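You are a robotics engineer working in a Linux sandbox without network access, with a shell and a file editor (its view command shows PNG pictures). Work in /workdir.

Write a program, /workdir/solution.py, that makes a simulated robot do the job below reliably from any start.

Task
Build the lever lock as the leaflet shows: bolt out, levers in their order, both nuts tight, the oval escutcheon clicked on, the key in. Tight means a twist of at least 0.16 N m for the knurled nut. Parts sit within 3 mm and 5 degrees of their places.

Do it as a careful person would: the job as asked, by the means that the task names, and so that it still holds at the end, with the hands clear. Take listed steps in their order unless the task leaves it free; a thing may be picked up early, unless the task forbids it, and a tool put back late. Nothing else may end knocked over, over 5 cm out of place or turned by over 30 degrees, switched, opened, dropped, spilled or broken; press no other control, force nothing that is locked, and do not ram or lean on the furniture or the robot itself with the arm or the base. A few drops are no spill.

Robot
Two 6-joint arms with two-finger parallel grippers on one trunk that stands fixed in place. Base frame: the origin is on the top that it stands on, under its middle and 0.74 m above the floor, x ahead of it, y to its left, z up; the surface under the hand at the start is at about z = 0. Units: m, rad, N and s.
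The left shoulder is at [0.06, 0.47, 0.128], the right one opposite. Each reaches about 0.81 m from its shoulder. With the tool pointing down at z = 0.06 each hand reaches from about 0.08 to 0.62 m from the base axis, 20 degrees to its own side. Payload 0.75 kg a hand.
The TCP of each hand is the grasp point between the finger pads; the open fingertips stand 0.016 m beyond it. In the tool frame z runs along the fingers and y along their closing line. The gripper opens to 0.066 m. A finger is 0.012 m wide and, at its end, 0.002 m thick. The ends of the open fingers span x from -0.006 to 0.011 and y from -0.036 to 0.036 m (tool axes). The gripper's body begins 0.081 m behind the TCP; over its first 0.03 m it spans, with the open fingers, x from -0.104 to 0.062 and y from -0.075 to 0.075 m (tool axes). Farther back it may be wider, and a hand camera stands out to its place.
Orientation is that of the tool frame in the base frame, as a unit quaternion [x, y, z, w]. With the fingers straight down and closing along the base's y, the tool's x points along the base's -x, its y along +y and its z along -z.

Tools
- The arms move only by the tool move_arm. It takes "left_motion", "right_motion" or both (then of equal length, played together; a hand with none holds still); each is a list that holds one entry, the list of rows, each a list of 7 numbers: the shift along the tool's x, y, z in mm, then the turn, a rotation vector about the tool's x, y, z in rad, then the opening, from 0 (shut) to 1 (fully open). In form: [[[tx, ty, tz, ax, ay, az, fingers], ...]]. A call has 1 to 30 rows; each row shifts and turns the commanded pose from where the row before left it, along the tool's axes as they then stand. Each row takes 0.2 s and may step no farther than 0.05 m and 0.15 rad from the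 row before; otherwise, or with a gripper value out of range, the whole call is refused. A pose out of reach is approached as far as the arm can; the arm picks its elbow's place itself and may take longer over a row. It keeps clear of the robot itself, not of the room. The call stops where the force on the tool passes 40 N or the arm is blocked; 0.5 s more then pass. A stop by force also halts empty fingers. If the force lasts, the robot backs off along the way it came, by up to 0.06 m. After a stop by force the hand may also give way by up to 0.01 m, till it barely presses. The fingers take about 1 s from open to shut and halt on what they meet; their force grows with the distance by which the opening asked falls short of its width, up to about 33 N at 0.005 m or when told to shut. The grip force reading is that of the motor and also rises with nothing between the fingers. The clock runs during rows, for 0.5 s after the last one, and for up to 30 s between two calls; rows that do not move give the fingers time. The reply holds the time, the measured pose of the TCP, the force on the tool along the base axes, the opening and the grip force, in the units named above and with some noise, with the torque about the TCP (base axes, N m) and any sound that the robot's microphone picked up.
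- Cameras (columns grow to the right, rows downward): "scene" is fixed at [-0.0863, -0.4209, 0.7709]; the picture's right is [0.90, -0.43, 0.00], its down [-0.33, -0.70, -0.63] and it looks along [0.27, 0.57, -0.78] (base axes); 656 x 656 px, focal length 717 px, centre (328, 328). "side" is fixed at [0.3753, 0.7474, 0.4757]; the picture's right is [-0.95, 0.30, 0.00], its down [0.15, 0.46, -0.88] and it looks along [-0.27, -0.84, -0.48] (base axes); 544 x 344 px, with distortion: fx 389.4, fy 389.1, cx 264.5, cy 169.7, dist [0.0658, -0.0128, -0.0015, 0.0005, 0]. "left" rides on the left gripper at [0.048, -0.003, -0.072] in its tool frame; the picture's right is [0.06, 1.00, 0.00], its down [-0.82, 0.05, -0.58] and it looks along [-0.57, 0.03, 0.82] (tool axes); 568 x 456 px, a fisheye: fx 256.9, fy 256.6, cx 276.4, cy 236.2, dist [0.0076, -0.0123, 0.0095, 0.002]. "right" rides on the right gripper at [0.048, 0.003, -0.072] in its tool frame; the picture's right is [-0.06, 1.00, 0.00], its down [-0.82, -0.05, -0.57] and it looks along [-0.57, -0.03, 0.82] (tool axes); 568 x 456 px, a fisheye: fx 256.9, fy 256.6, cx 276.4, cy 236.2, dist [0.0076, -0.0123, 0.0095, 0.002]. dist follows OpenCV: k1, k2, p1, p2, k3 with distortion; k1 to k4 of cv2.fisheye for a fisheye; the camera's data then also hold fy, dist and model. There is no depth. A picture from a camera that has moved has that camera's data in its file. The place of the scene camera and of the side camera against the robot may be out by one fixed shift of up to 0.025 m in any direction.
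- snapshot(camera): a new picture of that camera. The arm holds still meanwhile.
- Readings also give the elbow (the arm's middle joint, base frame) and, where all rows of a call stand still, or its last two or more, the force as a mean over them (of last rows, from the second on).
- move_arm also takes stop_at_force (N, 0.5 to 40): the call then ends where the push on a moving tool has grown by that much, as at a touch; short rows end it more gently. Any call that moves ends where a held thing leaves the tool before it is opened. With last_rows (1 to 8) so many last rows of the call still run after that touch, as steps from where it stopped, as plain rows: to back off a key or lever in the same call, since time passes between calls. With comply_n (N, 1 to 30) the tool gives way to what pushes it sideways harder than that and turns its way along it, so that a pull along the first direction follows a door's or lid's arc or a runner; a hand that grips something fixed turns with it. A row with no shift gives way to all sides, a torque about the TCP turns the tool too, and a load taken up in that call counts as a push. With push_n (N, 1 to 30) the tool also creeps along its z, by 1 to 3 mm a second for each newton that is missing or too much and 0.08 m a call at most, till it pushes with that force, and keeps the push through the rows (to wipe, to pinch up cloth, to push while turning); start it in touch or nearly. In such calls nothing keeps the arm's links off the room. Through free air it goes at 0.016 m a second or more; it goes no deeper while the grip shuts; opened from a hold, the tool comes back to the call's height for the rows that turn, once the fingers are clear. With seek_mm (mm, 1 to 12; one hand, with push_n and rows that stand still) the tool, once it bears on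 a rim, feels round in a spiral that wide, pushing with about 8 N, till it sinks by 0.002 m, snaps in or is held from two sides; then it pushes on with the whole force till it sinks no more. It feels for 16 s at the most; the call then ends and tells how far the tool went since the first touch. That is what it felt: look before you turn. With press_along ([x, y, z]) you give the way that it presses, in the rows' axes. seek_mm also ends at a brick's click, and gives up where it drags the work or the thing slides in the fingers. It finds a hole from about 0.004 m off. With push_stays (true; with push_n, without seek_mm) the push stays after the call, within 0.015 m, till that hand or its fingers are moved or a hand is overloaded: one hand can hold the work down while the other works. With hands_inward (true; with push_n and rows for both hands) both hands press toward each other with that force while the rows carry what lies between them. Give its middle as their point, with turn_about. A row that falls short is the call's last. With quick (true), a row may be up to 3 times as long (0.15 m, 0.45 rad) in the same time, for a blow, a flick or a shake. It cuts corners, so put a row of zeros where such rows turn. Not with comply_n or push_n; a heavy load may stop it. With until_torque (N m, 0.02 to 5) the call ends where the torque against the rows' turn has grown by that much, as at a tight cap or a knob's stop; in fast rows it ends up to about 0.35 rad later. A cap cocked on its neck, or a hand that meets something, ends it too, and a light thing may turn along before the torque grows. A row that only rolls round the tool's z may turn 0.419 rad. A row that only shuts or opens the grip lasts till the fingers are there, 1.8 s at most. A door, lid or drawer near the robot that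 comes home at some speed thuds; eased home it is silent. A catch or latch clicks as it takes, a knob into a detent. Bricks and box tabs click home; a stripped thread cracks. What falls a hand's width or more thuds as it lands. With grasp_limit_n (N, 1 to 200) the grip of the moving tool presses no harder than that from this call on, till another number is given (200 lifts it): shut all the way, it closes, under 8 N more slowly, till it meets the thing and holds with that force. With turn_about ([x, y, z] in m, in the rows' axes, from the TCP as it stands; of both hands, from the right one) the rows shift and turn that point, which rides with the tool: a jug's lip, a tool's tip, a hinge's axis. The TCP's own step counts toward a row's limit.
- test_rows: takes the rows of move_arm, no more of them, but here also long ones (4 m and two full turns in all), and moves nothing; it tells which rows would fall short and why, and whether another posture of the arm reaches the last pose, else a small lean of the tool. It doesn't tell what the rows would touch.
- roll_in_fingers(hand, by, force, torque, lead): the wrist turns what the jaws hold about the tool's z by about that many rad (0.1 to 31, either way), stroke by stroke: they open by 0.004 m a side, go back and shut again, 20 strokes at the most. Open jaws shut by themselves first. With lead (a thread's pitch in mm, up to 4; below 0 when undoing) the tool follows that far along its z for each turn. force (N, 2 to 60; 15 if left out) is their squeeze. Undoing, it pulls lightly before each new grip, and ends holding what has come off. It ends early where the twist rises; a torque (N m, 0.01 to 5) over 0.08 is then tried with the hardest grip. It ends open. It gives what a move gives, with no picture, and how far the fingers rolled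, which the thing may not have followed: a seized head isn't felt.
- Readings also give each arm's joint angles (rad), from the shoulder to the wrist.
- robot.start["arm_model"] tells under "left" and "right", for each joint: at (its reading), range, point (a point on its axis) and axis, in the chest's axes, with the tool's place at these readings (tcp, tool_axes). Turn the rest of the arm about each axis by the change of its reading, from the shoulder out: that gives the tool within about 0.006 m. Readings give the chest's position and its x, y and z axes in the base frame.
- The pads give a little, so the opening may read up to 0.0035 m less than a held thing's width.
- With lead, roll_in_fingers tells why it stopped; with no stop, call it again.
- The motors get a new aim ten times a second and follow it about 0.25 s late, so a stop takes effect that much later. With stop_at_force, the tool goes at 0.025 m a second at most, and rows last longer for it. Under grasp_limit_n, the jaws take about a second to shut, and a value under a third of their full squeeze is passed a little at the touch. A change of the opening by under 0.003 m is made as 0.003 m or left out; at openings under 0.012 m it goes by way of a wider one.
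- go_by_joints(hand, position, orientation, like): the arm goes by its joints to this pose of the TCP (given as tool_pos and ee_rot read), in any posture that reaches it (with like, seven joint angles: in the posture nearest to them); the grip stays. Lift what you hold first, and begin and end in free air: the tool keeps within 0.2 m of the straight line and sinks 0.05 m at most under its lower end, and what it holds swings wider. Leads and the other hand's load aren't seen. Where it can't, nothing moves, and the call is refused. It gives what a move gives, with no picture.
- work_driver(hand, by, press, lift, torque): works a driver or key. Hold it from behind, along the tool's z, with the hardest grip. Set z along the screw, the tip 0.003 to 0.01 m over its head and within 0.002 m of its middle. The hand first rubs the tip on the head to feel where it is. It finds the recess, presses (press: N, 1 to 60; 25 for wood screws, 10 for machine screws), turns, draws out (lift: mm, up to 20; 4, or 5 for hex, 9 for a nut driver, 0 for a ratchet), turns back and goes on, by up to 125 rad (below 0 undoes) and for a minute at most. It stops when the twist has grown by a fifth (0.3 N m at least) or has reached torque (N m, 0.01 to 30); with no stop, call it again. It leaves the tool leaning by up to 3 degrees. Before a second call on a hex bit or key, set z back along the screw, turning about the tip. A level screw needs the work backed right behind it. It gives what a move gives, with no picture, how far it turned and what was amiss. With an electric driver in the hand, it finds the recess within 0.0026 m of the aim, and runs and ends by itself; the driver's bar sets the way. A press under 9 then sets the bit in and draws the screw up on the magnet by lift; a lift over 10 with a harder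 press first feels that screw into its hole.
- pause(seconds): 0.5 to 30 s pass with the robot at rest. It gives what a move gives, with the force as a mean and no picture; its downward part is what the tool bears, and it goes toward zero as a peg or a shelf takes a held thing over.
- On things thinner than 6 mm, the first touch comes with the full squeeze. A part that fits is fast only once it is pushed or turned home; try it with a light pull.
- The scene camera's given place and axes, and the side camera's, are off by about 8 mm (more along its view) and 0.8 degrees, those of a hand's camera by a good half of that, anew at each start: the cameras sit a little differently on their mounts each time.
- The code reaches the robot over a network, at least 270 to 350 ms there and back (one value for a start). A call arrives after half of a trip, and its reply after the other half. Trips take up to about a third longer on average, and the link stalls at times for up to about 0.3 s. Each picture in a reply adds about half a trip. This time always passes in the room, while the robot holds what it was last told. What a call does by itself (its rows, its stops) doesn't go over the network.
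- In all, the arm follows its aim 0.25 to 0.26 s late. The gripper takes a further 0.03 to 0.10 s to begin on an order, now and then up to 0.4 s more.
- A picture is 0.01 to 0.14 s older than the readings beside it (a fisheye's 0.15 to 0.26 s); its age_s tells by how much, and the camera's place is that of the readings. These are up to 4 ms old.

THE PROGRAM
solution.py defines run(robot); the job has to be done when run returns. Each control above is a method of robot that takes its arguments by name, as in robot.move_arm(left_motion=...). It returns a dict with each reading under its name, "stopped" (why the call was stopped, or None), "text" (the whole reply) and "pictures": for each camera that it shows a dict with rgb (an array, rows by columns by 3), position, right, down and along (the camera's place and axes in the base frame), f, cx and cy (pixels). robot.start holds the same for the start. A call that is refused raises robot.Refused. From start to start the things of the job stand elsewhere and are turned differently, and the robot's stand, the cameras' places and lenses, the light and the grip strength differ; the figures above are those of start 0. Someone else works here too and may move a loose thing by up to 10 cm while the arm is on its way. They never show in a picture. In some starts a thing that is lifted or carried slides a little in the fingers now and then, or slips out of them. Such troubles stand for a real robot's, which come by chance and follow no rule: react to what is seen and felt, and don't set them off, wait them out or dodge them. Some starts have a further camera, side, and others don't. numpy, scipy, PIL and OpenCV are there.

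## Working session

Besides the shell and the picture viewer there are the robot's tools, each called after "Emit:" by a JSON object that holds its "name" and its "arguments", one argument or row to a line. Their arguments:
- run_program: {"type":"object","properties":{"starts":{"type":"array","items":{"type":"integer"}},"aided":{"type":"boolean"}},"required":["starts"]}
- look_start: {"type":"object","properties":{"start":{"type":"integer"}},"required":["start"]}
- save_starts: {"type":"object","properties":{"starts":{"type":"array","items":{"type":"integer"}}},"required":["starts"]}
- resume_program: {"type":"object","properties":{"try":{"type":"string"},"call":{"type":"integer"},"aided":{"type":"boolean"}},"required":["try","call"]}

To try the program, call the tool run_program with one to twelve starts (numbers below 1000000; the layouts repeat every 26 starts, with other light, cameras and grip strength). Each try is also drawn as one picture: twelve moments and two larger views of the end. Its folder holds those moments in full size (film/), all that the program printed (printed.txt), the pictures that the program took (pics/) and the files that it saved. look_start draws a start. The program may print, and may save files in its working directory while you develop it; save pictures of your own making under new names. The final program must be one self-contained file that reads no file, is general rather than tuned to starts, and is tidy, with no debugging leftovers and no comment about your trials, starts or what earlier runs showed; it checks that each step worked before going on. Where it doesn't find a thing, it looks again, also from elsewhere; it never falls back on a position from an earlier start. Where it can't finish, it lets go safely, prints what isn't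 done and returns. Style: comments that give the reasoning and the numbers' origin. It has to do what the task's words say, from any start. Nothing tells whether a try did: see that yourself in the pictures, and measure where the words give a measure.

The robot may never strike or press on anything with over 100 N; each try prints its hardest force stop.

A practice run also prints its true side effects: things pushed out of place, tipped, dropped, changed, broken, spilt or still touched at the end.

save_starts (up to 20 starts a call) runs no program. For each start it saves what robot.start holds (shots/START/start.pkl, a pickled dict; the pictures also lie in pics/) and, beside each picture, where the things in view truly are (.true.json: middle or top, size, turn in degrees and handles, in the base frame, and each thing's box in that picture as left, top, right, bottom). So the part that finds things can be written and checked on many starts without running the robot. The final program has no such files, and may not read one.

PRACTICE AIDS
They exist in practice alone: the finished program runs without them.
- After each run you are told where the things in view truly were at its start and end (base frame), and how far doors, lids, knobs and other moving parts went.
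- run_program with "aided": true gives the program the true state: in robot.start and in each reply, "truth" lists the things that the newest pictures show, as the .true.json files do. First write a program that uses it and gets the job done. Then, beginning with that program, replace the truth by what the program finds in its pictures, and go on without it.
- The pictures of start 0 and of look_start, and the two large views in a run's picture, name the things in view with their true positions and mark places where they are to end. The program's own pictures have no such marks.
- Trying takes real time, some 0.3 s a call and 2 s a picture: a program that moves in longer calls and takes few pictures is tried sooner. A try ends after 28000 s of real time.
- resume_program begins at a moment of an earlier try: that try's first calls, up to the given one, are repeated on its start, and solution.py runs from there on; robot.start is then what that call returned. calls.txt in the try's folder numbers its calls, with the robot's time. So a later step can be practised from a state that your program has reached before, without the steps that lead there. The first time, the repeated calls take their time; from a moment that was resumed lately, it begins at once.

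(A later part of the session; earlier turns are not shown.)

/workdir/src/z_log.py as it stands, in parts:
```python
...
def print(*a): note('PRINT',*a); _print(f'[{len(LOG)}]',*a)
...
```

```bash
cd /workdir; cat src/l_* src/m_* src/n_*
```

```text
# --------------------------------------------------------------------------------------
# Finding the parts
# --------------------------------------------------------------------------------------

# From these places (x, y, pitch), 180 mm up, the hand cameras cover the board and its surroundings.
LOOKOUTS = {"right": [(110, -195, 0), (130, -310, 0), (-60, -250, 10)],
            "left": [(140, -10, 0), (140, 170, 0), (-60, 160, 8)]}
PLAUSIBLE = 0.5                     # the least rating at which a part is taken to be there


def look_from(scene, arm, tool):
    """A list with the picture from that pose; an empty one if the hand has no way there."""
    arm.fingers = WIDEST
    try:
        scene.travel(arm, tool)
    except NoWay:
        return []
    return [scene.look(arm)]


def overlook(scene, arm, offset=(0, 0, 0)):
    """Pictures from the arm's lookouts, all shifted by the offset."""
    views = []
    for x, y, pitch in LOOKOUTS[arm.hand]:
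        tool = shift(*offset) @ downward(x, y, 180, 0, pitch)
        if arm.solve(tool) is not None and scene.relief().rise(tool, (WIDEST,), 9) < -8:
            views += look_from(scene, arm, tool)
    return views


def looks(scene, spot, height):
    """Yields pictures of the spot from that high over it, each from another side."""
    relief, sides = scene.relief(), []
    for arm in scene.arms:
        options = []
        for yaw, pitch in grid(range(-180, 180, 30), (0, 15, 30), [0])[:, :2]:
            # The camera stands 40 mm aside, as flat metal glares when it is seen from straight above.
            tool = pose(spot) @ downward(0, 0, 0, yaw, pitch) @ shift(-8, 0, -height)
            cost = strain(arm, tool, 0)
            if cost < 6 and relief.rise(tool, (WIDEST,), 9) < -8:
                options.append((cost + pitch / 15 + abs(arm.solve(tool)[5] - arm.q[5]), yaw, tool))
        for _, yaw, tool in sorted(options, key=lambda option: option[0]):
            if all(abs(wrap(yaw - side)) > 75 for side in sides):
                sides.append(yaw)
                yield from look_from(scene, arm, tool)


def search(scene, part, foregrounds, empty=()):
    """Gives the part the likeliest pose in the foregrounds away from the `empty` spots, or none.
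    Places at which known things lie are tried last: it may have fallen on one of them."""
    part.pose, best = None, PLAUSIBLE
    relief, things = scene.relief(), scene.things()
    for known in (things, []):
        for spot in candidates(part, *top_view(foregrounds, known), 6):
            for found in examine(part, spot, foregrounds, relief, things)[:1]:
                middle = carry(found.pose, part.shape.middle)
                if found.rating > best and all(np.linalg.norm(middle - other) > 12 for other in empty):
                    part.pose, best = part.levelled(found.pose), found.rating
            if best > (PLAUSIBLE if part.name == "key" else 0.9):
                break
        if part.pose is not None:
            return


def survey(scene):
    """Finds the case, the leaflet and, roughly, all parts. Those that are the most distinct come
    first, so that they are not taken for others."""
    views = []
    for arm in (scene.right, scene.left):
        views += [scene.find_case(arm)] + overlook(scene, arm)
    scene.leaflet = find_leaflet(views)
    foregrounds = [Foreground(view, scene.ground()) for view in views]
    order = ("cap", "lever", "bolt", "escutcheon", "block", "nut", "key", "comb")
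    for part in sorted(scene.parts, key=lambda part: order.index(part.name.split()[-1])):
        search(scene, part, foregrounds)


def inspect(scene, part):
    """Looks closely at where the part is thought to be, from more sides till it is clear how it
    lies. Tells whether it is there."""
    spot, foregrounds, best = carry(part.pose, part.mark), [], None
    for view in itertools.islice(looks(scene, part.middle, 62), 3):
        foregrounds.append(Foreground(view, scene.ground()))
        best, *others = examine(part, spot, foregrounds, scene.relief(part), scene.things(part))
        rival = max((other.rating for other in others if part.apart(other.pose, best.pose)[1] > 30), default=0)
        if best.rating > max(rival + 0.1, PLAUSIBLE + 0.1) or (best.rating < PLAUSIBLE and len(foregrounds) > 1):
            break
    if best is None or best.rating < PLAUSIBLE:
        return False
    part.pose = part.levelled(best.pose)
    return True


def find(scene, part):
    """Makes sure where the part is: by a close look at where it was seen last, else by pictures
    of all round there, else by pictures of the whole table, taken from new places each time."""
    empty = [] if part.pose is None else [part.middle]
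    if empty and inspect(scene, part):
        return
    for offset in [None] * len(empty) + [(0, 0, -20), (-35, 40, 0), (30, -45, 20)]:
        if offset is None:
            views = list(itertools.islice(looks(scene, empty[0], 150), 3))
        else:
            views, empty = [view for arm in (scene.right, scene.left) for view in overlook(scene, arm, offset)], []
        foregrounds = [Foreground(view, scene.ground()) for view in views]
        for _ in range(3 if views else 0):
            search(scene, part, foregrounds, empty)
            if part.pose is None:
                break
            if stands_in_holder(part) or inspect(scene, part):
                return
            empty.append(part.middle)
    part.pose = None
    raise Trouble("the %s was not found" % part.name)


def stands_in_holder(part):
    return part.name == "key" and part.pose is not None and np.linalg.norm(part.pose[:2, 3] - HOLDER) < 10

# --------------------------------------------------------------------------------------
# Handling
# --------------------------------------------------------------------------------------

# How far a part may be from where it is expected: mm along and degrees about x, y and z.
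AT_REST = (5, 5, 2, 1.5, 1.5, 6)
JUST_SEEN = (1.5, 1.5, 1.5, 1, 1, 2)
ON_ITS_PINS = (0.5, 0.5, 4, 2, 2, 3)
IN_HAND = (1, 0.7, 1, 1, 2, 1.5)        # in the tool's axes, at the pads
SLID = (6, 1, 6, 3, 10, 3)


def slid_poses(view, shape, T, pads, others):
    """For each swing of a held part about the pads, the likeliest slide between them."""
    shifts = grid(np.arange(-7, 7.1, 0.7), [0], np.arange(-5, 9.1, 0.7)) @ pads[:3, :3].T
    for angle in (0, 3, -3, 6, -6, 10, -10, 14, -14, 19, -19, 24, -24, 30, -30):
        swung = pads @ turn(Y, angle) @ inverse(pads) @ T
        outline = index, pixels, _, weights = view.outline(shape, swung, others)
        if len(index):
            slides = view.project(carry(swung, shape.points[index]) + shifts[:, None]) - pixels
            scores = view.matches(outline, slides, 1) / weights.sum() - 0.005 * np.linalg.norm(shifts, axis=1)
            yield pose(shifts[scores.argmax()]) @ swung


def check_hand(scene, arm):
    """Sees how the part sits in the fingers. It is taken to sit as before, unless it is seen
    clearly better once it has slid between the pads or swung about them."""
    part = arm.held
    if not arm.holds:
        raise Trouble("the %s slipped out of the fingers" % part.name)
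    view, others = scene.look(arm), scene.things(part)
    pads, prior = arm.tool @ shift(PAD, 0, TIP - 3), arm.tool @ inverse(arm.anchor)
    firm, loose = (doubt(sigmas, inverse(prior) @ pads) for sigmas in (IN_HAND, SLID))
    part.pose = fit(part.shape, part.pose, [view], firm, prior=prior, others=others).pose
    best = view.evidence(part.close_up, part.pose, others)
    best += 30 + 0.3 * max(best, 0)
    for T in slid_poses(view, part.close_up, prior, pads, others):
        T = fit(part.close_up, T, [view], loose, (2, 1.5), prior, others).pose
        mm, degrees = gap(pads, T @ inverse(prior) @ pads)
        evidence = view.evidence(part.close_up, T, others) - 3 * mm - 2 * degrees
        if evidence > best:
            best, part.pose, arm.anchor = evidence, T, inverse(T) @ arm.tool
    arm.hold = inverse(part.pose) @ arm.tool


def check_place(scene, arm, part, first):
    """Sees where exactly the part lies under the hand; gives by how much (mm, degrees) that differs."""
    view = scene.look(arm)
    found = scene.track(part, [view], part.pose, *((AT_REST, 24) if first else (JUST_SEEN, 8)))
    if first:
        rate(part, found, [Foreground(view, scene.ground())], scene.relief(part), scene.things(part))
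    if found.rating < PLAUSIBLE - 0.1:
        raise Trouble("the %s is not where it was" % part.name)
    before, part.pose = part.pose, part.levelled(found.pose)
    return part.apart(before, part.pose)


def pick(scene, part, take):
    arm = take.arm
    part.pose, arm.fingers = part.pose @ take.alike, take.opening
    for _ in range(3):
        scene.travel(arm, above(part.pose @ take.hold, LOOK))
        if max(check_place(scene, arm, part, True)) < 8:
            break
    arm.reach(above(part.pose @ take.hold, 12), 2.2)
    check_place(scene, arm, part, False)
    tool = part.pose @ take.hold
    rise = scene.relief(part).rise(tool, (take.grip.width - 2, take.opening)) + 0.7
    if arm.reach(above(tool, np.clip(rise, 0, 2)), 1.0, stride=6) > 3:
        raise Trouble("the fingers do not get down beside the " + part.name)
    # The pads will centre the part between them and turn it square to them.
    miss = as_step(inverse(part.pose @ take.hold) @ arm.tool)
    arm.grip(0)
    arm.held, arm.width = part, take.grip.width
    arm.hold = arm.anchor = take.hold @ as_pose(miss * (1, 0, 1, 0, 1, 0))
    if not arm.holds:
        raise Trouble("the grip missed the " + part.name)
    arm.reach(above(arm.tool, 40 if stands_in_holder(part) else 20), stride=8)
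    check_hand(scene, arm)
    arm.anchor = arm.hold


def withdraw(scene, arm, height=35):
    """Takes the empty hand straight up."""
    arm.held, target = None, above(arm.tool, height)
    arm.reach(target if arm.line(target) else above(arm.tool, height / 2), 5, stride=10)


def let_go(scene, arm, spare):
    scene.carry_along(arm)
    arm.grip(arm.width + spare)
    withdraw(scene, arm)
    arm.grip(WIDEST)


def set_down(scene, arm, put):
    part = arm.held
    scene.travel(arm, above(put @ arm.hold, 12))
    check_hand(scene, arm)
    tool = put @ arm.hold
    arm.reach(above(tool, 5), 1.5)
    arm.reach(above(tool, max(scene.relief(part).rise(tool, (arm.width - 3, arm.width + 10)), -1)), stride=3, touching=True)
    let_go(scene, arm, 10)
    part.pose = put


def fetch(scene, part, in_doubt):
    """Gets the part into the left hand, held so that it can be seated."""
    for _ in range(7):
        if in_doubt or part.pose is None or (len(part.rests) > 1 and not stands_in_holder(part)):
            find(scene, part)
        take = plan(scene, part)
        pick(scene, part, take)
        if take.put is None:
            return
        set_down(scene, take.arm, take.put)
        in_doubt = False
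    raise Trouble("the %s does not come to lie upright" % part.name)


def wiggle(arm, at):
    """Rubs the part round the pose `at`, so that its holes find their pins."""
    path = []
    for a in np.linspace(0, 6 * np.pi, 28):
        size = np.sin(a / 6) ** 2 + 0.4 * (0 < a < 18)
        path.append(arm.solve(at @ shift(size * np.cos(a), size * np.sin(a)) @ turn(Z, 0.7 * size * np.sin(0.6 * a)) @ arm.hold, arm.q))
    if all(q is not None for q in path):
        arm.follow(path, stride=1.3, touching=True)


def align(scene, arm, hover):
    """Brings the held part to the pose over its seat, as exactly as friction allows."""
    for _ in range(3):
        arm.reach(hover @ arm.hold, 0.8)
        check_hand(scene, arm)
        off = as_step(inverse(hover) @ arm.held.pose)
        if np.hypot(*off[:2]) < 0.9 and np.abs(off[3:]).max() < 1:
            return


def sink(scene, arm, seat, height):
    """Lowers the held part to that height over its seat; tells whether it got there."""
    part, aim = arm.held, shift(z=height) @ seat
    arm.reach(aim @ arm.hold, stride=4, touching=True)
    for tries_left in (2, 1, 0):
        check_hand(scene, arm)
        off = as_step(inverse(aim) @ part.pose)
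        if off[2] < 1.5 and np.hypot(*off[3:5]) < 3:
            return True
        if tries_left:
            wiggle(arm, shift(z=-1.5) @ aim)
    return False


def lead_in(scene, arm):
    """Takes the held part over its pins or into its hole, down to where it is let go."""
    part = arm.held
    for _ in range(5):
        cost, seat, drop = seating(arm, part, arm.hold, arm.width, scene.relief(part))
        if cost == np.inf:
            raise Trouble("the %s cannot be seated as it is held" % part.name)
        hover = shift(z=part.entry + 3) @ seat
        if max(gap(part.pose, hover)) > 8:
            scene.travel(arm, shift(z=5) @ hover @ arm.hold)
            check_hand(scene, arm)
        align(scene, arm, hover)
        if part.name == "nut":      # it only goes as far as the thread's start
            drop = part.entry - 2
        heights = [h for h in (part.entry - 7, part.entry - 16) if h > drop + 3] + [drop]
        if all(sink(scene, arm, seat, height) for height in heights):
            return seat, drop
        arm.reach(shift(z=hover[2, 3] - part.pose[2, 3]) @ arm.tool, 3, stride=6)
        check_hand(scene, arm)
    raise Trouble("the %s does not go in" % part.name)


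def put_away(scene, arm):
    """After trouble: frees the hand, and sets down what it still holds as well as it can."""
    part = arm.held
    scene.carry_along(arm)
    if arm.holds:
        arm.reach(above(arm.tool, max(RIM + 20 - carry(part.pose, part.shape.corners)[:, 2].min(), 1)), 5, stride=8)
        check_hand(scene, arm)
        relief = scene.relief(part)
        puts = [shift(*HOLDER)] if part.name == "key" else [put for rest in part.rests for put in stages(part, rest, relief)]
        set_down(scene, arm, min(puts, key=lambda put: setting(arm, put, arm.hold, arm.width, relief) + gap(put, part.pose)[1] / 30))
    elif arm not in scene.parked:
        if part:                    # it will have fallen straight down
            part.pose = part.lying(part.pose, carry(part.pose, part.mark), scene.relief(part).under(part.middle[None], 0)[0])
        arm.held = None
        arm.grip(max(arm.opening + 4, arm.fingers))
        withdraw(scene, arm, max(70 - arm.tool[2, 3], 5))

# --------------------------------------------------------------------------------------
# The leaflet's steps
# --------------------------------------------------------------------------------------

PITCH = 1.0                         # of the studs' thread, mm
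TWIST = 0.25                        # N m; 0.16 is asked for, and the reading is good to about 0.05


def check_seat(scene, part, high=1.5):
    """Makes sure that the part is down in its place; if one picture leaves doubt, by more."""
    seat = min((part.seat @ alike for alike in part.alike), key=lambda T: gap(T, part.pose)[1])
    views = []
    for view in itertools.chain([scene.look(scene.left)], looks(scene, carry(seat, part.shape.middle), 62)):
        views.append(view)
        found = scene.track(part, views, seat, ON_ITS_PINS, 8)
        part.pose, off = found.pose, as_step(inverse(seat) @ found.pose)
        part.placed = found.support > 0.45 and np.hypot(*off[:2]) < 1.8 and off[2] < high and np.abs(off[3:]).max() < 4
        if part.placed:
            part.pose = seat
            return
        if len(views) == 3:
            break
    raise Trouble("the %s is not down in its place" % part.name)


def place(scene, part):
    """From the left hand into the lock. A nut stays in the fingers, on top of its stud."""
    arm = scene.left
    seat, drop = lead_in(scene, arm)
    arm.heard = ""
    if part.name == "nut":
        arm.held, part.placed = None, True
        return
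    if part.name == "bolt":
        # The levers' gates only go over its stump if it is right out, with its slot's end at the pivot.
        arm.reach(shift(0, 1.5, drop) @ seat @ arm.hold, stride=2, touching=True)
    let_go(scene, arm, 3)
    # The escutcheon stands 1 mm proud till it is clicked on.
    check_seat(scene, part, 2.5 if part.name == "escutcheon" else 1.5)


def screw_down(scene, nut):
    """Rolls the nut down its stud, about six turns, till it has twice held against the twist."""
    arm, held_against = scene.left, 0
    for _ in range(6):
        # The hand wanders a little with each stroke, so it is set true on the stud before each call.
        on_stud = shift(z=nut.pose[2, 3] - nut.seat[2, 3]) @ nut.seat
        tool = on_stud @ turn(Z, yaw_of(arm.tool @ DOWN)) @ nut.grips[0].holds[0]
        if gap(arm.tool, tool)[0] > 10:
            arm.fingers = nut.grips[0].width + 12
            scene.travel(arm, above(tool, 15))
        if arm.fingers > 0:
            arm.reach(tool, 1.0, stride=4)
        reply = arm.read(scene.robot.roll_in_fingers(hand=arm.hand, by=20, force=15, lead=PITCH, torque=TWIST))
        arm.fingers, arm.slack = arm.opening, np.zeros(6)
        sunk = min(reply["fingers rolled"] * PITCH / (2 * np.pi), on_stud[2, 3] - nut.seat[2, 3])
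        found = scene.track(nut, [scene.look(arm)], shift(z=-sunk) @ on_stud, ON_ITS_PINS, 8)
        nut.pose, nut.placed = found.pose, found.support > 0.4
        if not nut.placed:
            raise Trouble("the nut has come off its stud")
        held_against = held_against + 1 if "torque asked for" in (reply["stopped"] or "") else 0
        if held_against == 2:
            withdraw(scene, arm)
            arm.grip(WIDEST)
            try:
                return check_seat(scene, nut)
            finally:                # it is on its thread, whatever is seen
                nut.placed = True
    raise Trouble("the nut does not come tight")


def click_on(scene, part):
    """Presses the escutcheon with the shut fingers, whose tips bridge its slot, till it snaps in."""
    arm = scene.left
    tips = [part.seat @ downward(0, 0, 3, yaw) @ shift(-PAD, 0, -TIP) for yaw in (90, -90)]
    tool = min(tips, key=lambda T: strain(arm, T, 30) + gap(T, arm.tool)[1] / 90)
    arm.grip(0)
    for aside in (0, 6, -6):
        if "snap" in arm.heard:
            break
        scene.travel(arm, above(shift(aside) @ tool, 12))
        scene.look(arm)
        arm.reach(above(shift(aside) @ tool, 2), 0.8)
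        for force in (10, 18, 24, 30):
            if "snap" not in arm.heard:
                arm.play([arm.q] * 9, push_n=force)
        # The push has left the command far below the tool, so it takes a few moves to come off.
        arm.slack = np.zeros(6)
        arm.reach(above(tool, 35), 5, stride=15)
    arm.grip(WIDEST)
    check_seat(scene, part, 2.5)
    if "snap" not in arm.heard:
        raise Trouble("the escutcheon does not click on")


def assemble(scene, part):
    """One step, taken up again from wherever the part has got to if something goes wrong."""
    for attempt in range(6):
        try:
            for arm in scene.arms if attempt else ():
                put_away(scene, arm)
            if not part.placed:
                fetch(scene, part, attempt > 0)
                place(scene, part)
            if part.name == "nut":
                screw_down(scene, part)
            if part.name == "escutcheon":
                click_on(scene, part)
            return True
        except Trouble as trouble:
            print("Trouble:", trouble)
    return False


def run(robot):
    scene = Scene(robot)
    to_do = list(scene.parts)
    try:
        survey(scene)
        while to_do and assemble(scene, to_do[0]):
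            part = to_do.pop(0)
            if part.name == "cap":
                scene.fix(part)
    except (Trouble, robot.Refused) as trouble:
        print("Trouble:", trouble)
    for arm in scene.arms:
        try:
            put_away(scene, arm)
            scene.park(arm)
        except (Trouble, robot.Refused) as trouble:
            print("Trouble:", trouble)
    print("Not done: " + ", ".join(part.name for part in to_do) if to_do else "The lock is built.")
```

```bash
cd /workdir; cat src/z_log.py; echo -----; cat ex/full.py; echo -----; cat ex/probe.py; echo ----; cat ex/e3.py; echo ----; cat dev.py; cat sub.py
```

```text
import pickle,time,traceback
np.set_printoptions(precision=2, suppress=True, linewidth=170)
LOG=[]; NOTES=[]; CTX={'tag':'','t0':time.time()}
def note(*a):
    s=' '.join(str(x) for x in a); NOTES.append(f"[{len(LOG)}] "+s)
_print=print
def print(*a): note('PRINT',*a); _print(f'[{len(LOG)}]',*a)
class Spy:
    def __init__(s,r): s.r=r; s.start=r.start; s.Refused=r.Refused; s.n=0; CTX['truth']=r.start.get('truth')
    def __getattr__(s,k):
        f=getattr(s.r,k)
        def call(**a):
            t=time.time()
            if t-CTX['t0']>CTX.get('budget',4200): raise RuntimeError('budget')
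            rep=f(**a); s.n+=1
            e={kk:v for kk,v in rep.items() if kk!='pictures'}
            e['pictures']={c:{**p,'rgb':cv2.imencode('.png',p['rgb'])[1]} for c,p in rep['pictures'].items()}
            LOG.append(dict(kind=k,args=a,rep=e,tag=CTX['tag'],t0=t-CTX['t0'],t1=time.time()-CTX['t0']))
            if k=='snapshot': CTX['truth']=rep.get('truth')
            if rep.get('stopped'): note('STOPPED',k,rep['stopped'])
            if rep.get('heard'): note('HEARD',rep['heard'])
            if k=='roll_in_fingers': note('rolled',rep.get('fingers rolled'),rep.get('strokes'))
            if 'push_n' in a: note('push',a['push_n'],rep['left_tool_pos'],rep['left_mean force'])
            return rep
        return call
def true_of(part):
    n={'bolt':'lock bolt','cap':'lock cap','nut':'knurled nut','escutcheon':'oval escutcheon','key':'six-lever key'}.get(part.name,part.name.replace(' lever','-tipped lever'))
    T=[t for t in (CTX['truth'] or []) if t['name']==n]
    if not T or 'C' not in CTX: return None
    return [(np.array(t['centre'])*1000-CTX['C'],wrap(t['yaw']+90),t['tilt']) for t in T]
def tr(part,T):
    ts=true_of(part)
    if not ts or T is None: return ''
    m=carry(T,part.shape.middle); t=min(ts,key=lambda t:np.linalg.norm(t[0]-m))
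    return f"| err {np.round(m-t[0],1)} yaw {wrap(yaw_of(T)-t[1]):.1f} tilt {tilt_of(T):.1f}/{t[2]}"
def where(part): return 'None' if part.pose is None else f'{np.round(part.middle,1)} y{yaw_of(part.pose):.0f} t{tilt_of(part.pose):.0f}'
def hook(cls,name,after,before=None):
    f=getattr(cls,name) if isinstance(cls,type) else cls[name]
    def g(*a,**k):
        if before: before(*a,**k)
        r=f(*a,**k)
        if after: after(r,*a,**k)
        return r
    if isinstance(cls,type): setattr(cls,name,g)
    else: cls[name]=g
G=globals()
def _look(view,scene,arm):
    LOG[-1].update(cam=view.pose.copy(),tool=arm.tool,opening=arm.opening,hand=arm.hand,mount=arm.mount,q=arm.q.copy(),parts=[None if p.pose is None else p.pose.copy() for p in scene.parts],fits=[],leaflet=scene.leaflet,state=arm.state.copy(),hold=arm.hold if arm.held else None)
hook(Scene,'look',_look); hook(Scene,'find_case',_look)
_learn=Arm.learn
def learn(arm,view,world):
    T=arm.tool; _learn(arm,view,world); note(f'  world {world.support:.2f} n{world.count:.0f} jump',as_step(inverse(T)@arm.tool))
Arm.learn=learn
def keep(scene,part,T,s):
    for e in LOG[::-1]:
        if 'fits' in e: e['fits'].append((scene.parts.index(part),T.copy(),s)); break
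def _track(f,scene,part,view,guess,*a,**k):
    keep(scene,part,f.pose,f.support)
    note(f'  track {part.name} {f.support:.2f} n{f.count:.0f} d',as_step(inverse(guess)@f.pose),tr(part,f.pose))
hook(Scene,'track',_track)
_fit=fit
def fit(*a,**k):
    f=_fit(*a,**k); CTX.setdefault('fits',[]).append(f); del CTX['fits'][:-20]; return f
def _hand(r,scene,arm):
    p=arm.held; f=[f for f in CTX['fits'] if f.pose is p.pose][0]; keep(scene,p,p.pose,f.support)
    note(f'  hand {p.name} {f.support:.2f} n{f.count:.0f}','SLID' if arm.anchor is not CTX['anchor'] else '','d',as_step(inverse(CTX['hold'])@arm.hold),'seat',as_step(inverse(p.seat)@p.pose),tr(p,p.pose))
hook(G,'check_hand',_hand,lambda scene,arm:CTX.update(hold=arm.hold,anchor=arm.anchor))
def _examine(fs,part,spot,F,*a):
    note(f'  examine {part.name} at',np.round(spot),len(F),[(float(round(f.rating,2)),int(tilt_of(f.pose))) for f in fs[:4]],tr(part,fs[0].pose if fs else None))
hook(G,'examine',_examine)
hook(G,'search',lambda r,scene,part,*a:note('search',part.name,where(part)))
hook(G,'inspect',lambda r,scene,part:(note('inspect',part.name,r,where(part)),r and keep(scene,part,part.pose,1)))
_rate=rate
def rate(*a):
    f=_rate(*a); CTX['rating']=f.rating; return f
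hook(G,'check_place',lambda r,scene,arm,part,first:first and note(f'  rating {CTX["rating"]:.2f}'))
hook(G,'plan',lambda t,scene,part:note('take',t.arm.hand,f'{t.cost:.1f} lean {lean_of(part.pose@t.alike@t.hold):.0f}',as_step(t.hold),t.opening,None if t.put is None else as_step(t.put),f'{time.time()-CTX["tp"]:.1f}s'),lambda *a:CTX.update(tp=time.time()))
hook(G,'seating',None)
for _n in ('pick','set_down','lead_in','wiggle','check_seat','screw_down','click_on','put_away','find'): hook(G,_n,None,lambda *a,_n=_n,**k:note('--',_n))
def _assemble(scene,part):
    CTX['tag']=part.name; note('=====',part.name,int(time.time()-CTX['t0']),'s')
    if len(LOG): open('notes.txt','w').write('\n'.join(NOTES)+'\n')
hook(G,'assemble',None,_assemble)
_follow=Arm.follow
def follow(arm,path,*a,**k):
    q0=arm.q.copy(); s0=arm.slack.copy(); r=_follow(arm,path,*a,**k); T=arm.tool_at(path[-1]); A=arm.tool
    LOG[-1].update(q0=q0,goal=np.array(path[-1]),q1=arm.q.copy(),band=arm.band.copy(),slack0=s0,touching=k.get('touching',False),hand=arm.hand)
    note(f'move {gap(arm.tool_at(q0),T)[0]:.1f} miss',A[:3,3]-T[:3,3],f'{gap(A,T)[1]:.2f}deg F',LOG[-1]['rep'][arm.hand+'_wrist_force'],f'open {arm.opening:.1f}'); return r
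Arm.follow=follow
hook(Arm,'grip',lambda r,arm,o:note('grip',round(o,1),f'-> {arm.opening:.1f}',LOG[-1]['rep'][arm.hand+'_finger_force']))
work=run
def run(robot):
    spy=Spy(robot); t=CTX['t0']=time.time()
    C=[t for t in robot.start.get('truth') or [] if t['name']=='lever lock case']
    if C: CTX['C']=np.r_[np.array(C[0]['centre'][:2])*1000,12]
    try: work(spy)
    except Exception: note(traceback.format_exc()); _print(traceback.format_exc()[-700:])
    finally:
        pickle.dump(LOG,open('log.pkl','wb')); open('notes.txt','w').write('\n'.join(NOTES)+'\n'); _print('calls',len(LOG),'secs',int(time.time()-t))
-----
def work(robot):
    scene = Scene(robot); survey(scene); bad=[]
    for part in scene.parts:
        ok=assemble(scene, part)
        if not ok:
            bad.append(part.name)
            for arm in scene.arms: put_away(scene, arm)
        if part.name=='cap':
            if not ok: break
            scene.fix(part)
    for arm in scene.arms:
        put_away(scene, arm); scene.park(arm)
    print('BAD',bad)
-----
def work(robot):
    out=[]
    arm=Arm(robot,'left'); arm.state[:3]=0
    arm.reach(downward(300,280,140))
    S=np.array([60,470,0.])
    for actual in (66,20):
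      arm.grip(actual)
      rng=np.random.default_rng(1)
      for k in range(160):
        az=rng.uniform(-100,-25); z=rng.choice([8,25,45,70]); yaw=rng.uniform(-180,180)
        lean=rng.choice([0,15,30,40,50]); la=az+rng.uniform(-50,50)+90
        R=turn(turn(Z,la)[:3,0],lean)@turn(Z,yaw)@DOWN; d=turn(Z,az)[:3,0]
        rs=np.arange(240,60,-1.); cl=[]
        for r in rs:
            P=carry(pose(S+d*r+z*Z)@R@shift(z=-TIP),GUARDED); o=np.linalg.norm(P[:,:2]-S[:2],axis=1)
            if min(np.maximum(o-a,P[:,2]-b).min() for a,b in SHOULDER)<0: break
        poses=[pose(S+d*(r+30-2.5*i)+z*Z)@R@shift(z=-TIP) for i in range(27)]
        q=arm.solve(poses[0],room=0.3)
        if q is None: continue
        here=arm.chain.forward(arm.q+arm.slack)
        allp=[here,arm.chain.forward((arm.q+q)/2),pose(d*60+30*Z)@poses[0]]+poses
        steps=[as_step(inverse(a)@b) for a,b in zip(allp,allp[1:])]
        for op in (1,0.3):
            rows=[np.r_[s[:3],np.radians(s[3:]),op].tolist() for s in steps]
            try: rep=robot.test_rows(left_motion=[rows])
            except robot.Refused as e: continue
            out.append((actual,op,k,poses,rep['text']))
    pickle.dump(out,open('probe.pkl','wb'))
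----
def fetch(scene,part):
    for _ in range(4):
        t=time.time(); take=plan(scene,part)
        note('take',take.arm.hand,f'{take.cost:.1f}',as_step(take.hold),take.opening,None if take.put is None else as_step(take.put),f'{time.time()-t:.1f}s')
        pick(scene,part,take)
        if take.put is None: return take.arm
        set_down(scene,take.arm,take.put)
def tell(rep): note('TEXT',rep['text'][:700].replace('\n',' | '))
def work(robot):
    scene=Scene(robot); L,R=scene.left,scene.right
    scene.find_case(R); scene.look(R); L.state[:3]=R.state[:3]; scene.leaflet=(185,0,0)
    scene.find_case(L); seed(scene,robot)
    cap,n1,n2,esc,key=scene.parts[9:]
    CTX['tag']='cap'; note('===== cap')
    insert(scene,fetch(scene,cap)); scene.fix(cap)
    for n in (n1,):
        CTX['tag']='nut'; note('===== nut')
        fetch(scene,n); seat=lead_in(scene,L)
        for by in (3.14,6.28,6.28,12,12,25,25):
            rep=L.read(robot.roll_in_fingers(hand='left',by=by,force=15,lead=1.0,torque=0.25)); tell(rep)
            L.held=None; L.fingers=L.opening; note('tool',as_step(inverse(seat)@L.tool))
            n.pose=scene.track(n,scene.look(L),shift(z=L.tool[2,3]-(seat@L.hold)[2,3])@seat,IN_HAND).pose
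            note([ (t['centre'],t['yaw'],t['tilt']) for t in CTX['truth'] if t['name']=='knurled nut'])
            if rep['stopped']: break
        L.slack=np.zeros(6); L.reach(above(L.tool,35),stride=10); L.grip(WIDEST); scene.look(L)
    CTX['tag']='esc'; note('===== esc')
    insert(scene,fetch(scene,esc))
    L.fingers=19; T=esc.seat@shift(z=3)@DOWN@shift(-PAD,0,-TIP)
    scene.travel(L,above(T,15)); scene.look(L); L.reach(above(T,2),0.8)
    for f in (6,12,18,24):
        rep=L.read(robot.move_arm(left_motion=[[[0,0,0,0,0,0,19/66]]*8],push_n=f)); tell(rep); note('tool',as_step(inverse(T)@L.tool))
        if 'click' in rep['text']: break
    L.slack=np.zeros(6)
    for _ in range(4):
        L.reach(above(T,30),stride=15)
    L.grip(WIDEST); scene.track(esc,scene.look(L),esc.seat,IN_HAND)
    CTX['tag']='key'; note('===== key')
    insert(scene,fetch(scene,key))
    scene.park(L)
----
import pickle,glob,sys,os
_src=sorted(glob.glob('/workdir/src/[a-y]_*.py'))
for _f in _src: exec(compile(open(_f).read(),_f,'exec'))
from mont import mont
from logs import pics,bgr
np.set_printoptions(precision=2, suppress=True, linewidth=170)
def rect(v,T,x0,x1,y0,y1,sc=8,grid=10):
    """top view of plane z=0 of frame T; picture up = +x, left = +y"""
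    xs=np.arange(x1,x0,-1/sc); ys=np.arange(y1,y0,-1/sc)
    P=np.stack([*np.meshgrid(xs,ys,indexing='ij'),np.zeros((len(xs),len(ys)))],-1)
    im=v.sample(v.rgb,v.project(carry(T,P)),cv2.INTER_CUBIC)
    im=np.ascontiguousarray(np.clip(im,0,255).astype(np.uint8)[:,:,::-1])
    if grid:
        o=im.copy()
        for x in np.arange(np.ceil(x0/grid)*grid,x1,grid):
            r=int(round((x1-x)*sc)); cv2.line(o,(0,r),(im.shape[1],r),(0,0,255),1); cv2.putText(im,str(int(x)),(0,r-2),0,0.45,(255,255,0),1)
        for y in np.arange(np.ceil(y0/grid)*grid,y1,grid):
            c=int(round((y1-y)*sc)); cv2.line(o,(c,0),(c,im.shape[0]),(0,0,255),1); cv2.putText(im,str(int(y)),(c+2,12),0,0.45,(255,255,0),1)
        im=cv2.addWeighted(im,0.7,o,0.3,0)
    return im
def overlay(v,items,sc=3,crop=None,rot=True,pad=15):
    im=cv2.resize(np.clip(v.rgb,0,255).astype(np.uint8)[:,:,::-1],None,fx=sc,fy=sc,interpolation=cv2.INTER_CUBIC)
    allp=[]
    cols=[(0,0,255),(255,0,255),(0,255,0),(255,255,0),(0,255,255)]
    for k,(sh,T) in enumerate(items):
        s=sh.seen_from(carry(inverse(T),v.eye))
        uv=v.project(carry(T,sh.points[s]))
        if k==0: allp=uv
        for u in uv: cv2.circle(im,tuple(int(round(c*4)) for c in np.clip((u+0.5)*sc-0.5,-1e4,1e4)),4,cols[k%5],-1,cv2.LINE_AA,2)
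    if crop is True:
        lo=np.maximum(allp.min(0)-pad,0);hi=allp.max(0)+pad; crop=(lo[0],lo[1],hi[0],hi[1])
    if crop is not None:
        x0,y0,x1,y1=[int(c*sc) for c in crop]; im=im[y0:y1,x0:x1]
    return cv2.rotate(im,cv2.ROTATE_180) if rot else im
def zoom(v,crop,sc=4,grid=20):
    x0,y0,x1,y1=crop
    im=cv2.resize(np.clip(v.rgb[y0:y1,x0:x1],0,255).astype(np.uint8)[:,:,::-1],None,fx=sc,fy=sc,interpolation=cv2.INTER_CUBIC)
    for x in range(-(-x0//grid)*grid,x1,grid):
        c=int((x-x0+0.5)*sc); cv2.putText(im,str(x),(c+2,12),0,0.45,(255,255,0),1)
        for y in range(-(-y0//grid)*grid,y1,grid):
            r=int((y-y0+0.5)*sc); cv2.drawMarker(im,(c,r),(0,0,255),cv2.MARKER_CROSS,7)
    for y in range(-(-y0//grid)*grid,y1,grid):
        cv2.putText(im,str(y),(0,int((y-y0+0.5)*sc)-2),0,0.45,(255,255,0),1)
    return im
def dark_mask(v,th=62):
    """crude finger mask for offline work"""
    g=cv2.GaussianBlur(v.rgb,(0,0),1.0)
    m=((g.max(2)<th)&((g[...,1]-g[...,0])<4)).astype(np.uint8)
    m=cv2.morphologyEx(m,cv2.MORPH_OPEN,np.ones((5,5),np.uint8))
    n,l=cv2.connectedComponents(m)
    keep=set(l[:,0])|set(l[:,-1])|set(l[-1]); keep.discard(0)
    return np.isin(l,list(keep))
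def common_mask(V,th=0.85):
    med=np.percentile(np.array([v.rgb.max(2) for v in V]),75,axis=0)
    m=(med<75).astype(np.uint8)
    m=cv2.dilate(m,np.ones((7,7),np.uint8))
    for v in V: v.free[m>0]=0
def bundle(make,params,free,obs,rounds=(2,1.5,1.5),fixpose=False,verbose=True,psig=3.0,slack=None,skip=()):
    """make(params,counts)->Shape ; obs: list of [view,T,others]; refines params[free] and each T"""
    p0=dict(params); params=dict(params); glare=np.zeros(len(obs)); T0=[o[1].copy() for o in obs]
    for reach in rounds:
        S=make(params,None)
        dS=[]
        for k in free:
            q=dict(params); q[k]+=0.02; dS.append((make(q,S.counts).points-S.points)/0.02)
        dS=np.array(dS).reshape(len(free),len(S.points),3)
        tr=[]
        for v,T,oth in obs:
            idx,px,n,w=v.outline(S,T,oth); off,f,sg=v.trace(px,n,reach)
            tr.append((idx,n,(px*n).sum(1)+off,w*f,sg))
        dp=np.zeros(len(free)); N=len(free)+7*len(obs)
        for it in range(5):
            H=np.zeros((N,N)); g=np.zeros(N); rms=[]
            pts=S.points+np.tensordot(dp,dS,1)
            for j,(o,(idx,n,aim,w,sg)) in enumerate(zip(obs,tr)):
                v,T,_=o; P=pts[idx]; at=v.project(carry(T,P))
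                ac=np.stack([((v.project(carry(T,P+0.05*a))-at)*n).sum(1) for a in (X,Y,Z)],1)/0.05
                J=np.c_[(dS[:,idx]*ac).sum(2).T,ac,np.radians(np.cross(P,ac)),-sg]
                r=aim-(at*n).sum(1)+glare[j]*sg
                ww=w/(1+(r/(0.3*reach+0.1))**2)**2
                ii=np.r_[np.arange(len(free)),len(free)+7*j+np.arange(7)]
                H[np.ix_(ii,ii)]+=J.T@(J*ww[:,None]); g[ii]+=J.T@(ww*r)
                sl=np.r_[[1e-3]*6 if fixpose else (slack if slack is not None else [50]*6),0.4]
                jj=ii[-7:]; H[jj,jj]+=1/sl**2; g[jj]-=np.r_[as_step(inverse(T0[j])@T),glare[j]]/sl**2
                rms.append(np.sqrt((ww*r*r).sum()/max(ww.sum(),1e-6)))
            for i,k in enumerate(free):
                H[i,i]+=1/psig**2; g[i]-=(params[k]+dp[i]-p0[k])/psig**2
            st=np.linalg.solve(H,g); dp+=st[:len(free)]
            for j,o in enumerate(obs):
                s=st[len(free)+7*j:][:7]; o[1]=o[1]@as_pose(s[:6]); glare[j]+=s[6]
        for i,k in enumerate(free): params[k]+=dp[i]
    sg=np.sqrt(np.diag(np.linalg.inv(H)))
    if verbose:
        print(' '.join(f"{k}={params[k]:.2f}({sg[i]:.2f})" for i,k in enumerate(free)))
        print('rms',np.array(rms),'glare',glare)
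    return params
def tool(rep,h='left'): return pose(1000*np.array(rep[h+'_tool_pos']),Rotation.from_quat(rep[h+'_ee_rot']).as_matrix())
def joints(rep,h='left'): return np.array(rep[h+'_joint angles'])[MOVING]
def startof(s): return pickle.load(open(f'/workdir/shots/{s}/start.pkl','rb'))
def plot(series,size=(560,380),title=''):
    """series: list of (x,y) arrays"""
    im=np.full((size[1],size[0],3),255,np.uint8); xs=np.concatenate([s[0] for s in series]); ys=np.concatenate([s[1] for s in series])
    x0,x1,y0,y1=xs.min(),xs.max(),np.nanmin(ys),np.nanmax(ys); x1+=1e-9; y1+=1e-9
    f=lambda x,y:(int(45+(x-x0)/(x1-x0)*(size[0]-55)),int(size[1]-25-(y-y0)/(y1-y0)*(size[1]-50)))
    def ticks(a,b):
        st=10**np.floor(np.log10((b-a)/4)); st*=[m for m in (1,2,5,10) if (b-a)/st/m<9][0]; return np.arange(np.ceil(a/st)*st,b,st)
    for t in ticks(x0,x1): cv2.line(im,f(t,y0),f(t,y1),(220,220,220)); cv2.putText(im,'%g'%round(t,6),(f(t,y0)[0]-10,size[1]-8),0,.4,(0,0,0))
    for t in ticks(y0,y1): cv2.line(im,f(x0,t),f(x1,t),(220,220,220)); cv2.putText(im,'%g'%round(t,6),(2,f(x0,t)[1]+4),0,.4,(0,0,0))
    for k,(x,y) in enumerate(series):
        c=[(200,0,0),(0,0,220),(0,150,0),(180,0,180),(0,150,200),(0,0,0)][k%6]
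        for i in range(len(x)):
            cv2.circle(im,f(x[i],y[i]),2,c,-1)
            if i: cv2.line(im,f(x[i-1],y[i-1]),f(x[i],y[i]),c,1,cv2.LINE_AA)
    cv2.putText(im,title,(50,15),0,.5,(0,0,0)); return im
def handviews(run,hand=None,pick=None):
    """calibrated views: returns list of (tag,hand,view,last,mount); view.pose = read tool @ true mount"""
    P=pics(run); M={}; out=[]
    for c in ('left','right'):
        Q=[p for p in P if p[1]==c and p[3][c+'_opening']>0.045]
        fs=[]
        for tag,_,p,last in Q[::max(1,len(Q)//4)]:
            v=View(p); f=find_fingers(v,tool(last,c),last[c+'_opening']*1000); fs.append((f.support,inverse(f.pose)@v.pose))
        if fs: M[c]=max(fs,key=lambda x:x[0])[1]
    for i,(tag,c,p,last) in enumerate(P):
        if c not in M or (hand and c!=hand) or (pick is not None and i not in pick): continue
        v=View(p); v.given=v.pose; T=tool(last,c); v.pose=T@M[c]; blank_fingers(v,T,last[c+'_opening']*1000)
        out.append((tag,c,v,last,M[c]))
    return out
def log(run):
    if isinstance(run,int): run=os.path.basename(sorted(glob.glob('/workdir/runs/%03d_*'%run))[0])
    return pickle.load(open(f'/workdir/runs/{run}/log.pkl','rb'))
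def viewof(e):
    (c,p),=e['rep']['pictures'].items()
    v=View({**p,'rgb':cv2.imdecode(p['rgb'],1)})
    if 'cam' in e: v.pose=e['cam'].copy(); blank_fingers(v,e['tool'],e['opening'])
    return v
def img(v,sc=1): return cv2.rotate(cv2.resize(v.rgb.astype(np.uint8)[:,:,::-1],None,fx=sc,fy=sc,interpolation=cv2.INTER_CUBIC),cv2.ROTATE_180)
KIT=kit(); WORLD=Shape(fixture_prisms()+board_prisms())
def show(e,sc=2,crop=None,world=False):
    v=viewof(e); items=[(KIT[i].shape,T) for i,T,s in e.get('fits',[])]
    if world or not items: items.append((WORLD,np.eye(4)))
    return overlay(v,items,sc,crop,pad=40)
def views(run): return [(e,viewof(e)) for e in log(run) if 'cam' in e]
NAMES={'bolt':'lock bolt','cap':'lock cap','nut':'knurled nut','escutcheon':'oval escutcheon','key':'six-lever key'}
def tname(n): return NAMES.get(n,n.replace(' lever','-tipped lever'))
def truths(L):
    """name -> list of (centre in world, yaw, tilt), first seen in the log"""
    T={}
    for e in L:
        for t in e['rep'].get('truth') or []:
            l=T.setdefault(t['name'],[])
            if (t['name']=='knurled nut' and all(np.linalg.norm(np.array(t['centre'])-u['centre'])>0.01 for u in l)) or not l: l.append(t)
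    C=np.r_[np.array(T['lever lock case'][0]['centre'][:2])*1000,12]
    return {n:[(np.array(t['centre'])*1000-C,wrap(t['yaw']+90),t.get('tilt',0)) for t in l] for n,l in T.items()}
def crop_at(v,P,r=30,size=240):
    u=v.project(P); d=np.linalg.norm(P-v.eye); k=r*257/d
    if not v.is_free(u[None])[0]: return None
    M=np.array([[-2*k/size,0,u[0]+k],[0,-2*k/size,u[1]+k]])
    return cv2.warpAffine(v.rgb.astype(np.uint8)[:,:,::-1].copy(),M,(size,size),flags=cv2.INTER_CUBIC|cv2.WARP_INVERSE_MAP)
RUNS=[f'013_start{s}' for s in range(6)]+[f'014_start{s}' for s in (6,13,15,18,19,20,21,28,29,30)]
class FakeRobot:
    def __init__(s,n): s.start=startof(n if os.path.exists(f'/workdir/shots/{n}') else n%26)
def offline(run):
    L=log(run); n=int(run.split('start')[1]); sc=Scene(FakeRobot(n)); V=[(e,viewof(e)) for e in L if 'cam' in e]
    for a in sc.arms:
        E=[e for e,v in V if e['hand']==a.hand]
        if E: e=E[0]; a.mount=e['mount']; a.state[:3]=0; 
    C=np.array((211,80,12) if n%26 in (0,1,6,10,11,13,20,22,23,24) else (261,130,12))
    for a in sc.arms: a.state[:3]=-C
    return sc,V,truths(L)
def state_at(run,n,L=None):
    """the Scene as it was at call number n (1-based, as in the notes)"""
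    L=L or log(run); s=int(run.split('start')[1]); sc=Scene(FakeRobot(s))
    for e in L[:n]:
        if 'cam' in e:
            a=sc.left if e['hand']=='left' else sc.right
            a.mount=e['mount']; a.state=e['state'].copy(); a.q_seen=e['q'].copy(); sc.leaflet=e['leaflet']
            for p,T in zip(sc.parts,e['parts']): p.pose=None if T is None else T.copy()
            for i,T,_ in e['fits']: sc.parts[i].pose=T.copy()
        if 'left_tool_pos' in e['rep']:
            for a in sc.arms: a.read(e['rep'])
    return sc
def sub(f,a,b,n=1):
    import glob
    f=glob.glob('/workdir/src/'+f+'*')[0]
    s=open(f).read(); assert s.count(a)>=1,(f,a); assert n==0 or s.count(a)==1,('many',f,a); open(f,'w').write(s.replace(a,b))
```

```bash
cd /workdir; python3 - <<'E'
import pickle
P=pickle.load(open('runs/019_start13/probe.pkl','rb'))
print(len(P))
for p in P[:40]:
    print(p[0],p[1],p[2],p[4][:150].replace('\n',' '))
E
```

```text
616
66 1 0 left hand would fall short: row 24, 25, 26, 27, 28, 29 (row 24: the arm would meet the robot's body; short by 0.004 m and 0.0 rad; no clear posture re
66 0.3 0 left hand would fall short: row 24, 25, 26, 27, 28, 29 (row 24: the arm would meet the robot's body; short by 0.004 m and 0.0 rad; no clear posture re
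66 1 1 left hand would fall short: row 16, 17, 18, 19, 20, 21, 22, 23, 24, 25, 26, 27, 28, 29 (row 16: the arm would meet the robot's body; short by 0.003 m 
66 0.3 1 left hand would fall short: row 16, 17, 18, 19, 20, 21, 22, 23, 24, 25, 26, 27, 28, 29 (row 16: the arm would meet the robot's body; short by 0.003 m 
66 1 2 left hand would fall short: row 24, 25, 26, 27, 28, 29 (row 24: the arm would meet the robot's body; short by 0.005 m and 0.0 rad; no clear posture re
66 0.3 2 left hand would fall short: row 24, 25, 26, 27, 28, 29 (row 24: the arm would meet the robot's body; short by 0.005 m and 0.0 rad; no clear posture re
66 1 3 left hand would fall short: row 17, 18, 19, 20, 21, 22, 23, 24, 25, 26, 27, 28, 29 (row 17: the arm would meet the robot's body; short by 0.004 m and 
66 0.3 3 left hand would fall short: row 17, 18, 19, 20, 21, 22, 23, 24, 25, 26, 27, 28, 29 (row 17: the arm would meet the robot's body; short by 0.004 m and 
66 1 4 left hand would fall short: row 16, 17, 18, 19, 20, 21, 22, 23, 24, 25, 26, 27, 28, 29 (row 16: the arm would meet the robot's body; short by 0.004 m 
66 0.3 4 left hand would fall short: row 16, 17, 18, 19, 20, 21, 22, 23, 24, 25, 26, 27, 28, 29 (row 16: the arm would meet the robot's body; short by 0.004 m 
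66 1 5 left hand would fall short: row 17, 18, 19, 20, 21, 22, 23, 24, 25, 26, 27, 28, 29 (row 17: the arm would meet the robot's body; short by 0.005 m and 
66 0.3 5 left hand would fall short: row 17, 18, 19, 20, 21, 22, 23, 24, 25, 26, 27, 28, 29 (row 17: the arm would meet the robot's body; short by 0.005 m and 
66 1 6 left hand would fall short: row 17, 18, 19, 20, 21, 22, 23, 24, 25, 26, 27, 28, 29 (row 17: the arm would meet the robot's body; short by 0.005 m and 
66 0.3 6 left hand would fall short: row 17, 18, 19, 20, 21, 22, 23, 24, 25, 26, 27, 28, 29 (row 17: the arm would meet the robot's body; short by 0.005 m and 
66 1 7 left hand would fall short: row 17, 18, 19, 20, 21, 22, 23, 24, 25, 26, 27, 28, 29 (row 17: the arm would meet the robot's body; short by 0.005 m and 
66 0.3 7 left hand would fall short: row 17, 18, 19, 20, 21, 22, 23, 24, 25, 26, 27, 28, 29 (row 17: the arm would meet the robot's body; short by 0.005 m and 
66 1 8 left hand would fall short: row 17, 18, 19, 20, 21, 22, 23, 24, 25, 26, 27, 28, 29 (row 17: the arm would meet the robot's body; short by 0.006 m and 
66 0.3 8 left hand would fall short: row 17, 18, 19, 20, 21, 22, 23, 24, 25, 26, 27, 28, 29 (row 17: the arm would meet the robot's body; short by 0.006 m and 
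66 1 9 left hand would fall short: row 15, 16, 17, 18, 19, 20, 21, 22, 23, 24, 25, 26, 27, 28, 29 (row 15: the arm would meet the robot's body; short by 0.00
66 0.3 9 left hand would fall short: row 15, 16, 17, 18, 19, 20, 21, 22, 23, 24, 25, 26, 27, 28, 29 (row 15: the arm would meet the robot's body; short by 0.00
66 1 10 left hand would fall short: row 26, 27, 28, 29 (row 26: the arm would meet the robot's body; short by 0.003 m and 0.0 rad; no clear posture reaches th
66 0.3 10 left hand would fall short: row 26, 27, 28, 29 (row 26: the arm would meet the robot's body; short by 0.003 m and 0.0 rad; no clear posture reaches th
66 1 11 left hand would fall short: row 15, 16, 17, 18, 19, 20, 21, 22, 23, 24, 25, 26, 27, 28, 29 (row 15: the arm would meet the robot's body; short by 0.00
66 0.3 11 left hand would fall short: row 15, 16, 17, 18, 19, 20, 21, 22, 23, 24, 25, 26, 27, 28, 29 (row 15: the arm would meet the robot's body; short by 0.00
66 1 12 left hand would fall short: row 16, 17, 18, 19, 20, 21, 22, 23, 24, 25, 26, 27, 28, 29 (row 16: the arm would meet the robot's body; short by 0.005 m 
66 0.3 12 left hand would fall short: row 16, 17, 18, 19, 20, 21, 22, 23, 24, 25, 26, 27, 28, 29 (row 16: the arm would meet the robot's body; short by 0.005 m 
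66 1 13 left hand would fall short: row 16, 17, 18, 19, 20, 21, 22, 23, 24, 25, 26, 27, 28, 29 (row 16: the arm would meet the robot's body; short by 0.005 m 
66 0.3 13 left hand would fall short: row 16, 17, 18, 19, 20, 21, 22, 23, 24, 25, 26, 27, 28, 29 (row 16: the arm would meet the robot's body; short by 0.005 m 
66 1 14 left hand would fall short: row 16, 17, 18, 19, 20, 21, 22, 23, 24, 25, 26, 27, 28, 29 (row 16: the arm would meet the robot's body; short by 0.003 m 
66 0.3 14 left hand would fall short: row 16, 17, 18, 19, 20, 21, 22, 23, 24, 25, 26, 27, 28, 29 (row 16: the arm would meet the robot's body; short by 0.003 m 
66 1 15 left hand would fall short: row 17, 18, 19, 20, 21, 22, 23, 24, 25, 26, 27, 28, 29 (row 17: the arm would meet the robot's body; short by 0.003 m and 
66 0.3 15 left hand would fall short: row 17, 18, 19, 20, 21, 22, 23, 24, 25, 26, 27, 28, 29 (row 17: the arm would meet the robot's body; short by 0.003 m and 
66 1 16 left hand would fall short: row 9, 10, 11, 12, 13, 14, 15, 16, 17, 18, 19, 20, 21, 22, 23, 24, 25, 26, 27, 28, 29 (row 9: the arm would meet the robot
66 0.3 16 left hand would fall short: row 9, 10, 11, 12, 13, 14, 15, 16, 17, 18, 19, 20, 21, 22, 23, 24, 25, 26, 27, 28, 29 (row 9: the arm would meet the robot
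66 1 17 left hand would fall short: row 24, 25, 26, 27, 28, 29 (row 24: the arm would meet the robot's body; short by 0.005 m and 0.0 rad; no clear posture re
66 0.3 17 left hand would fall short: row 24, 25, 26, 27, 28, 29 (row 24: the arm would meet the robot's body; short by 0.005 m and 0.0 rad; no clear posture re
66 1 18 left hand would fall short: row 23, 24, 25, 26, 27, 28, 29 (row 23: the arm would meet the robot's body; short by 0.004 m and 0.0 rad; no clear postur
66 0.3 18 left hand would fall short: row 23, 24, 25, 26, 27, 28, 29 (row 23: the arm would meet the robot's body; short by 0.004 m and 0.0 rad; no clear postur
66 1 19 left hand would fall short: row 18, 19, 20, 21, 22, 23, 24, 25, 26, 27, 28, 29 (row 18: the arm would meet the robot's body; short by 0.004 m and 0.0 
66 0.3 19 left hand would fall short: row 18, 19, 20, 21, 22, 23, 24, 25, 26, 27, 28, 29 (row 18: the arm would meet the robot's body; short by 0.004 m and 0.0 
```

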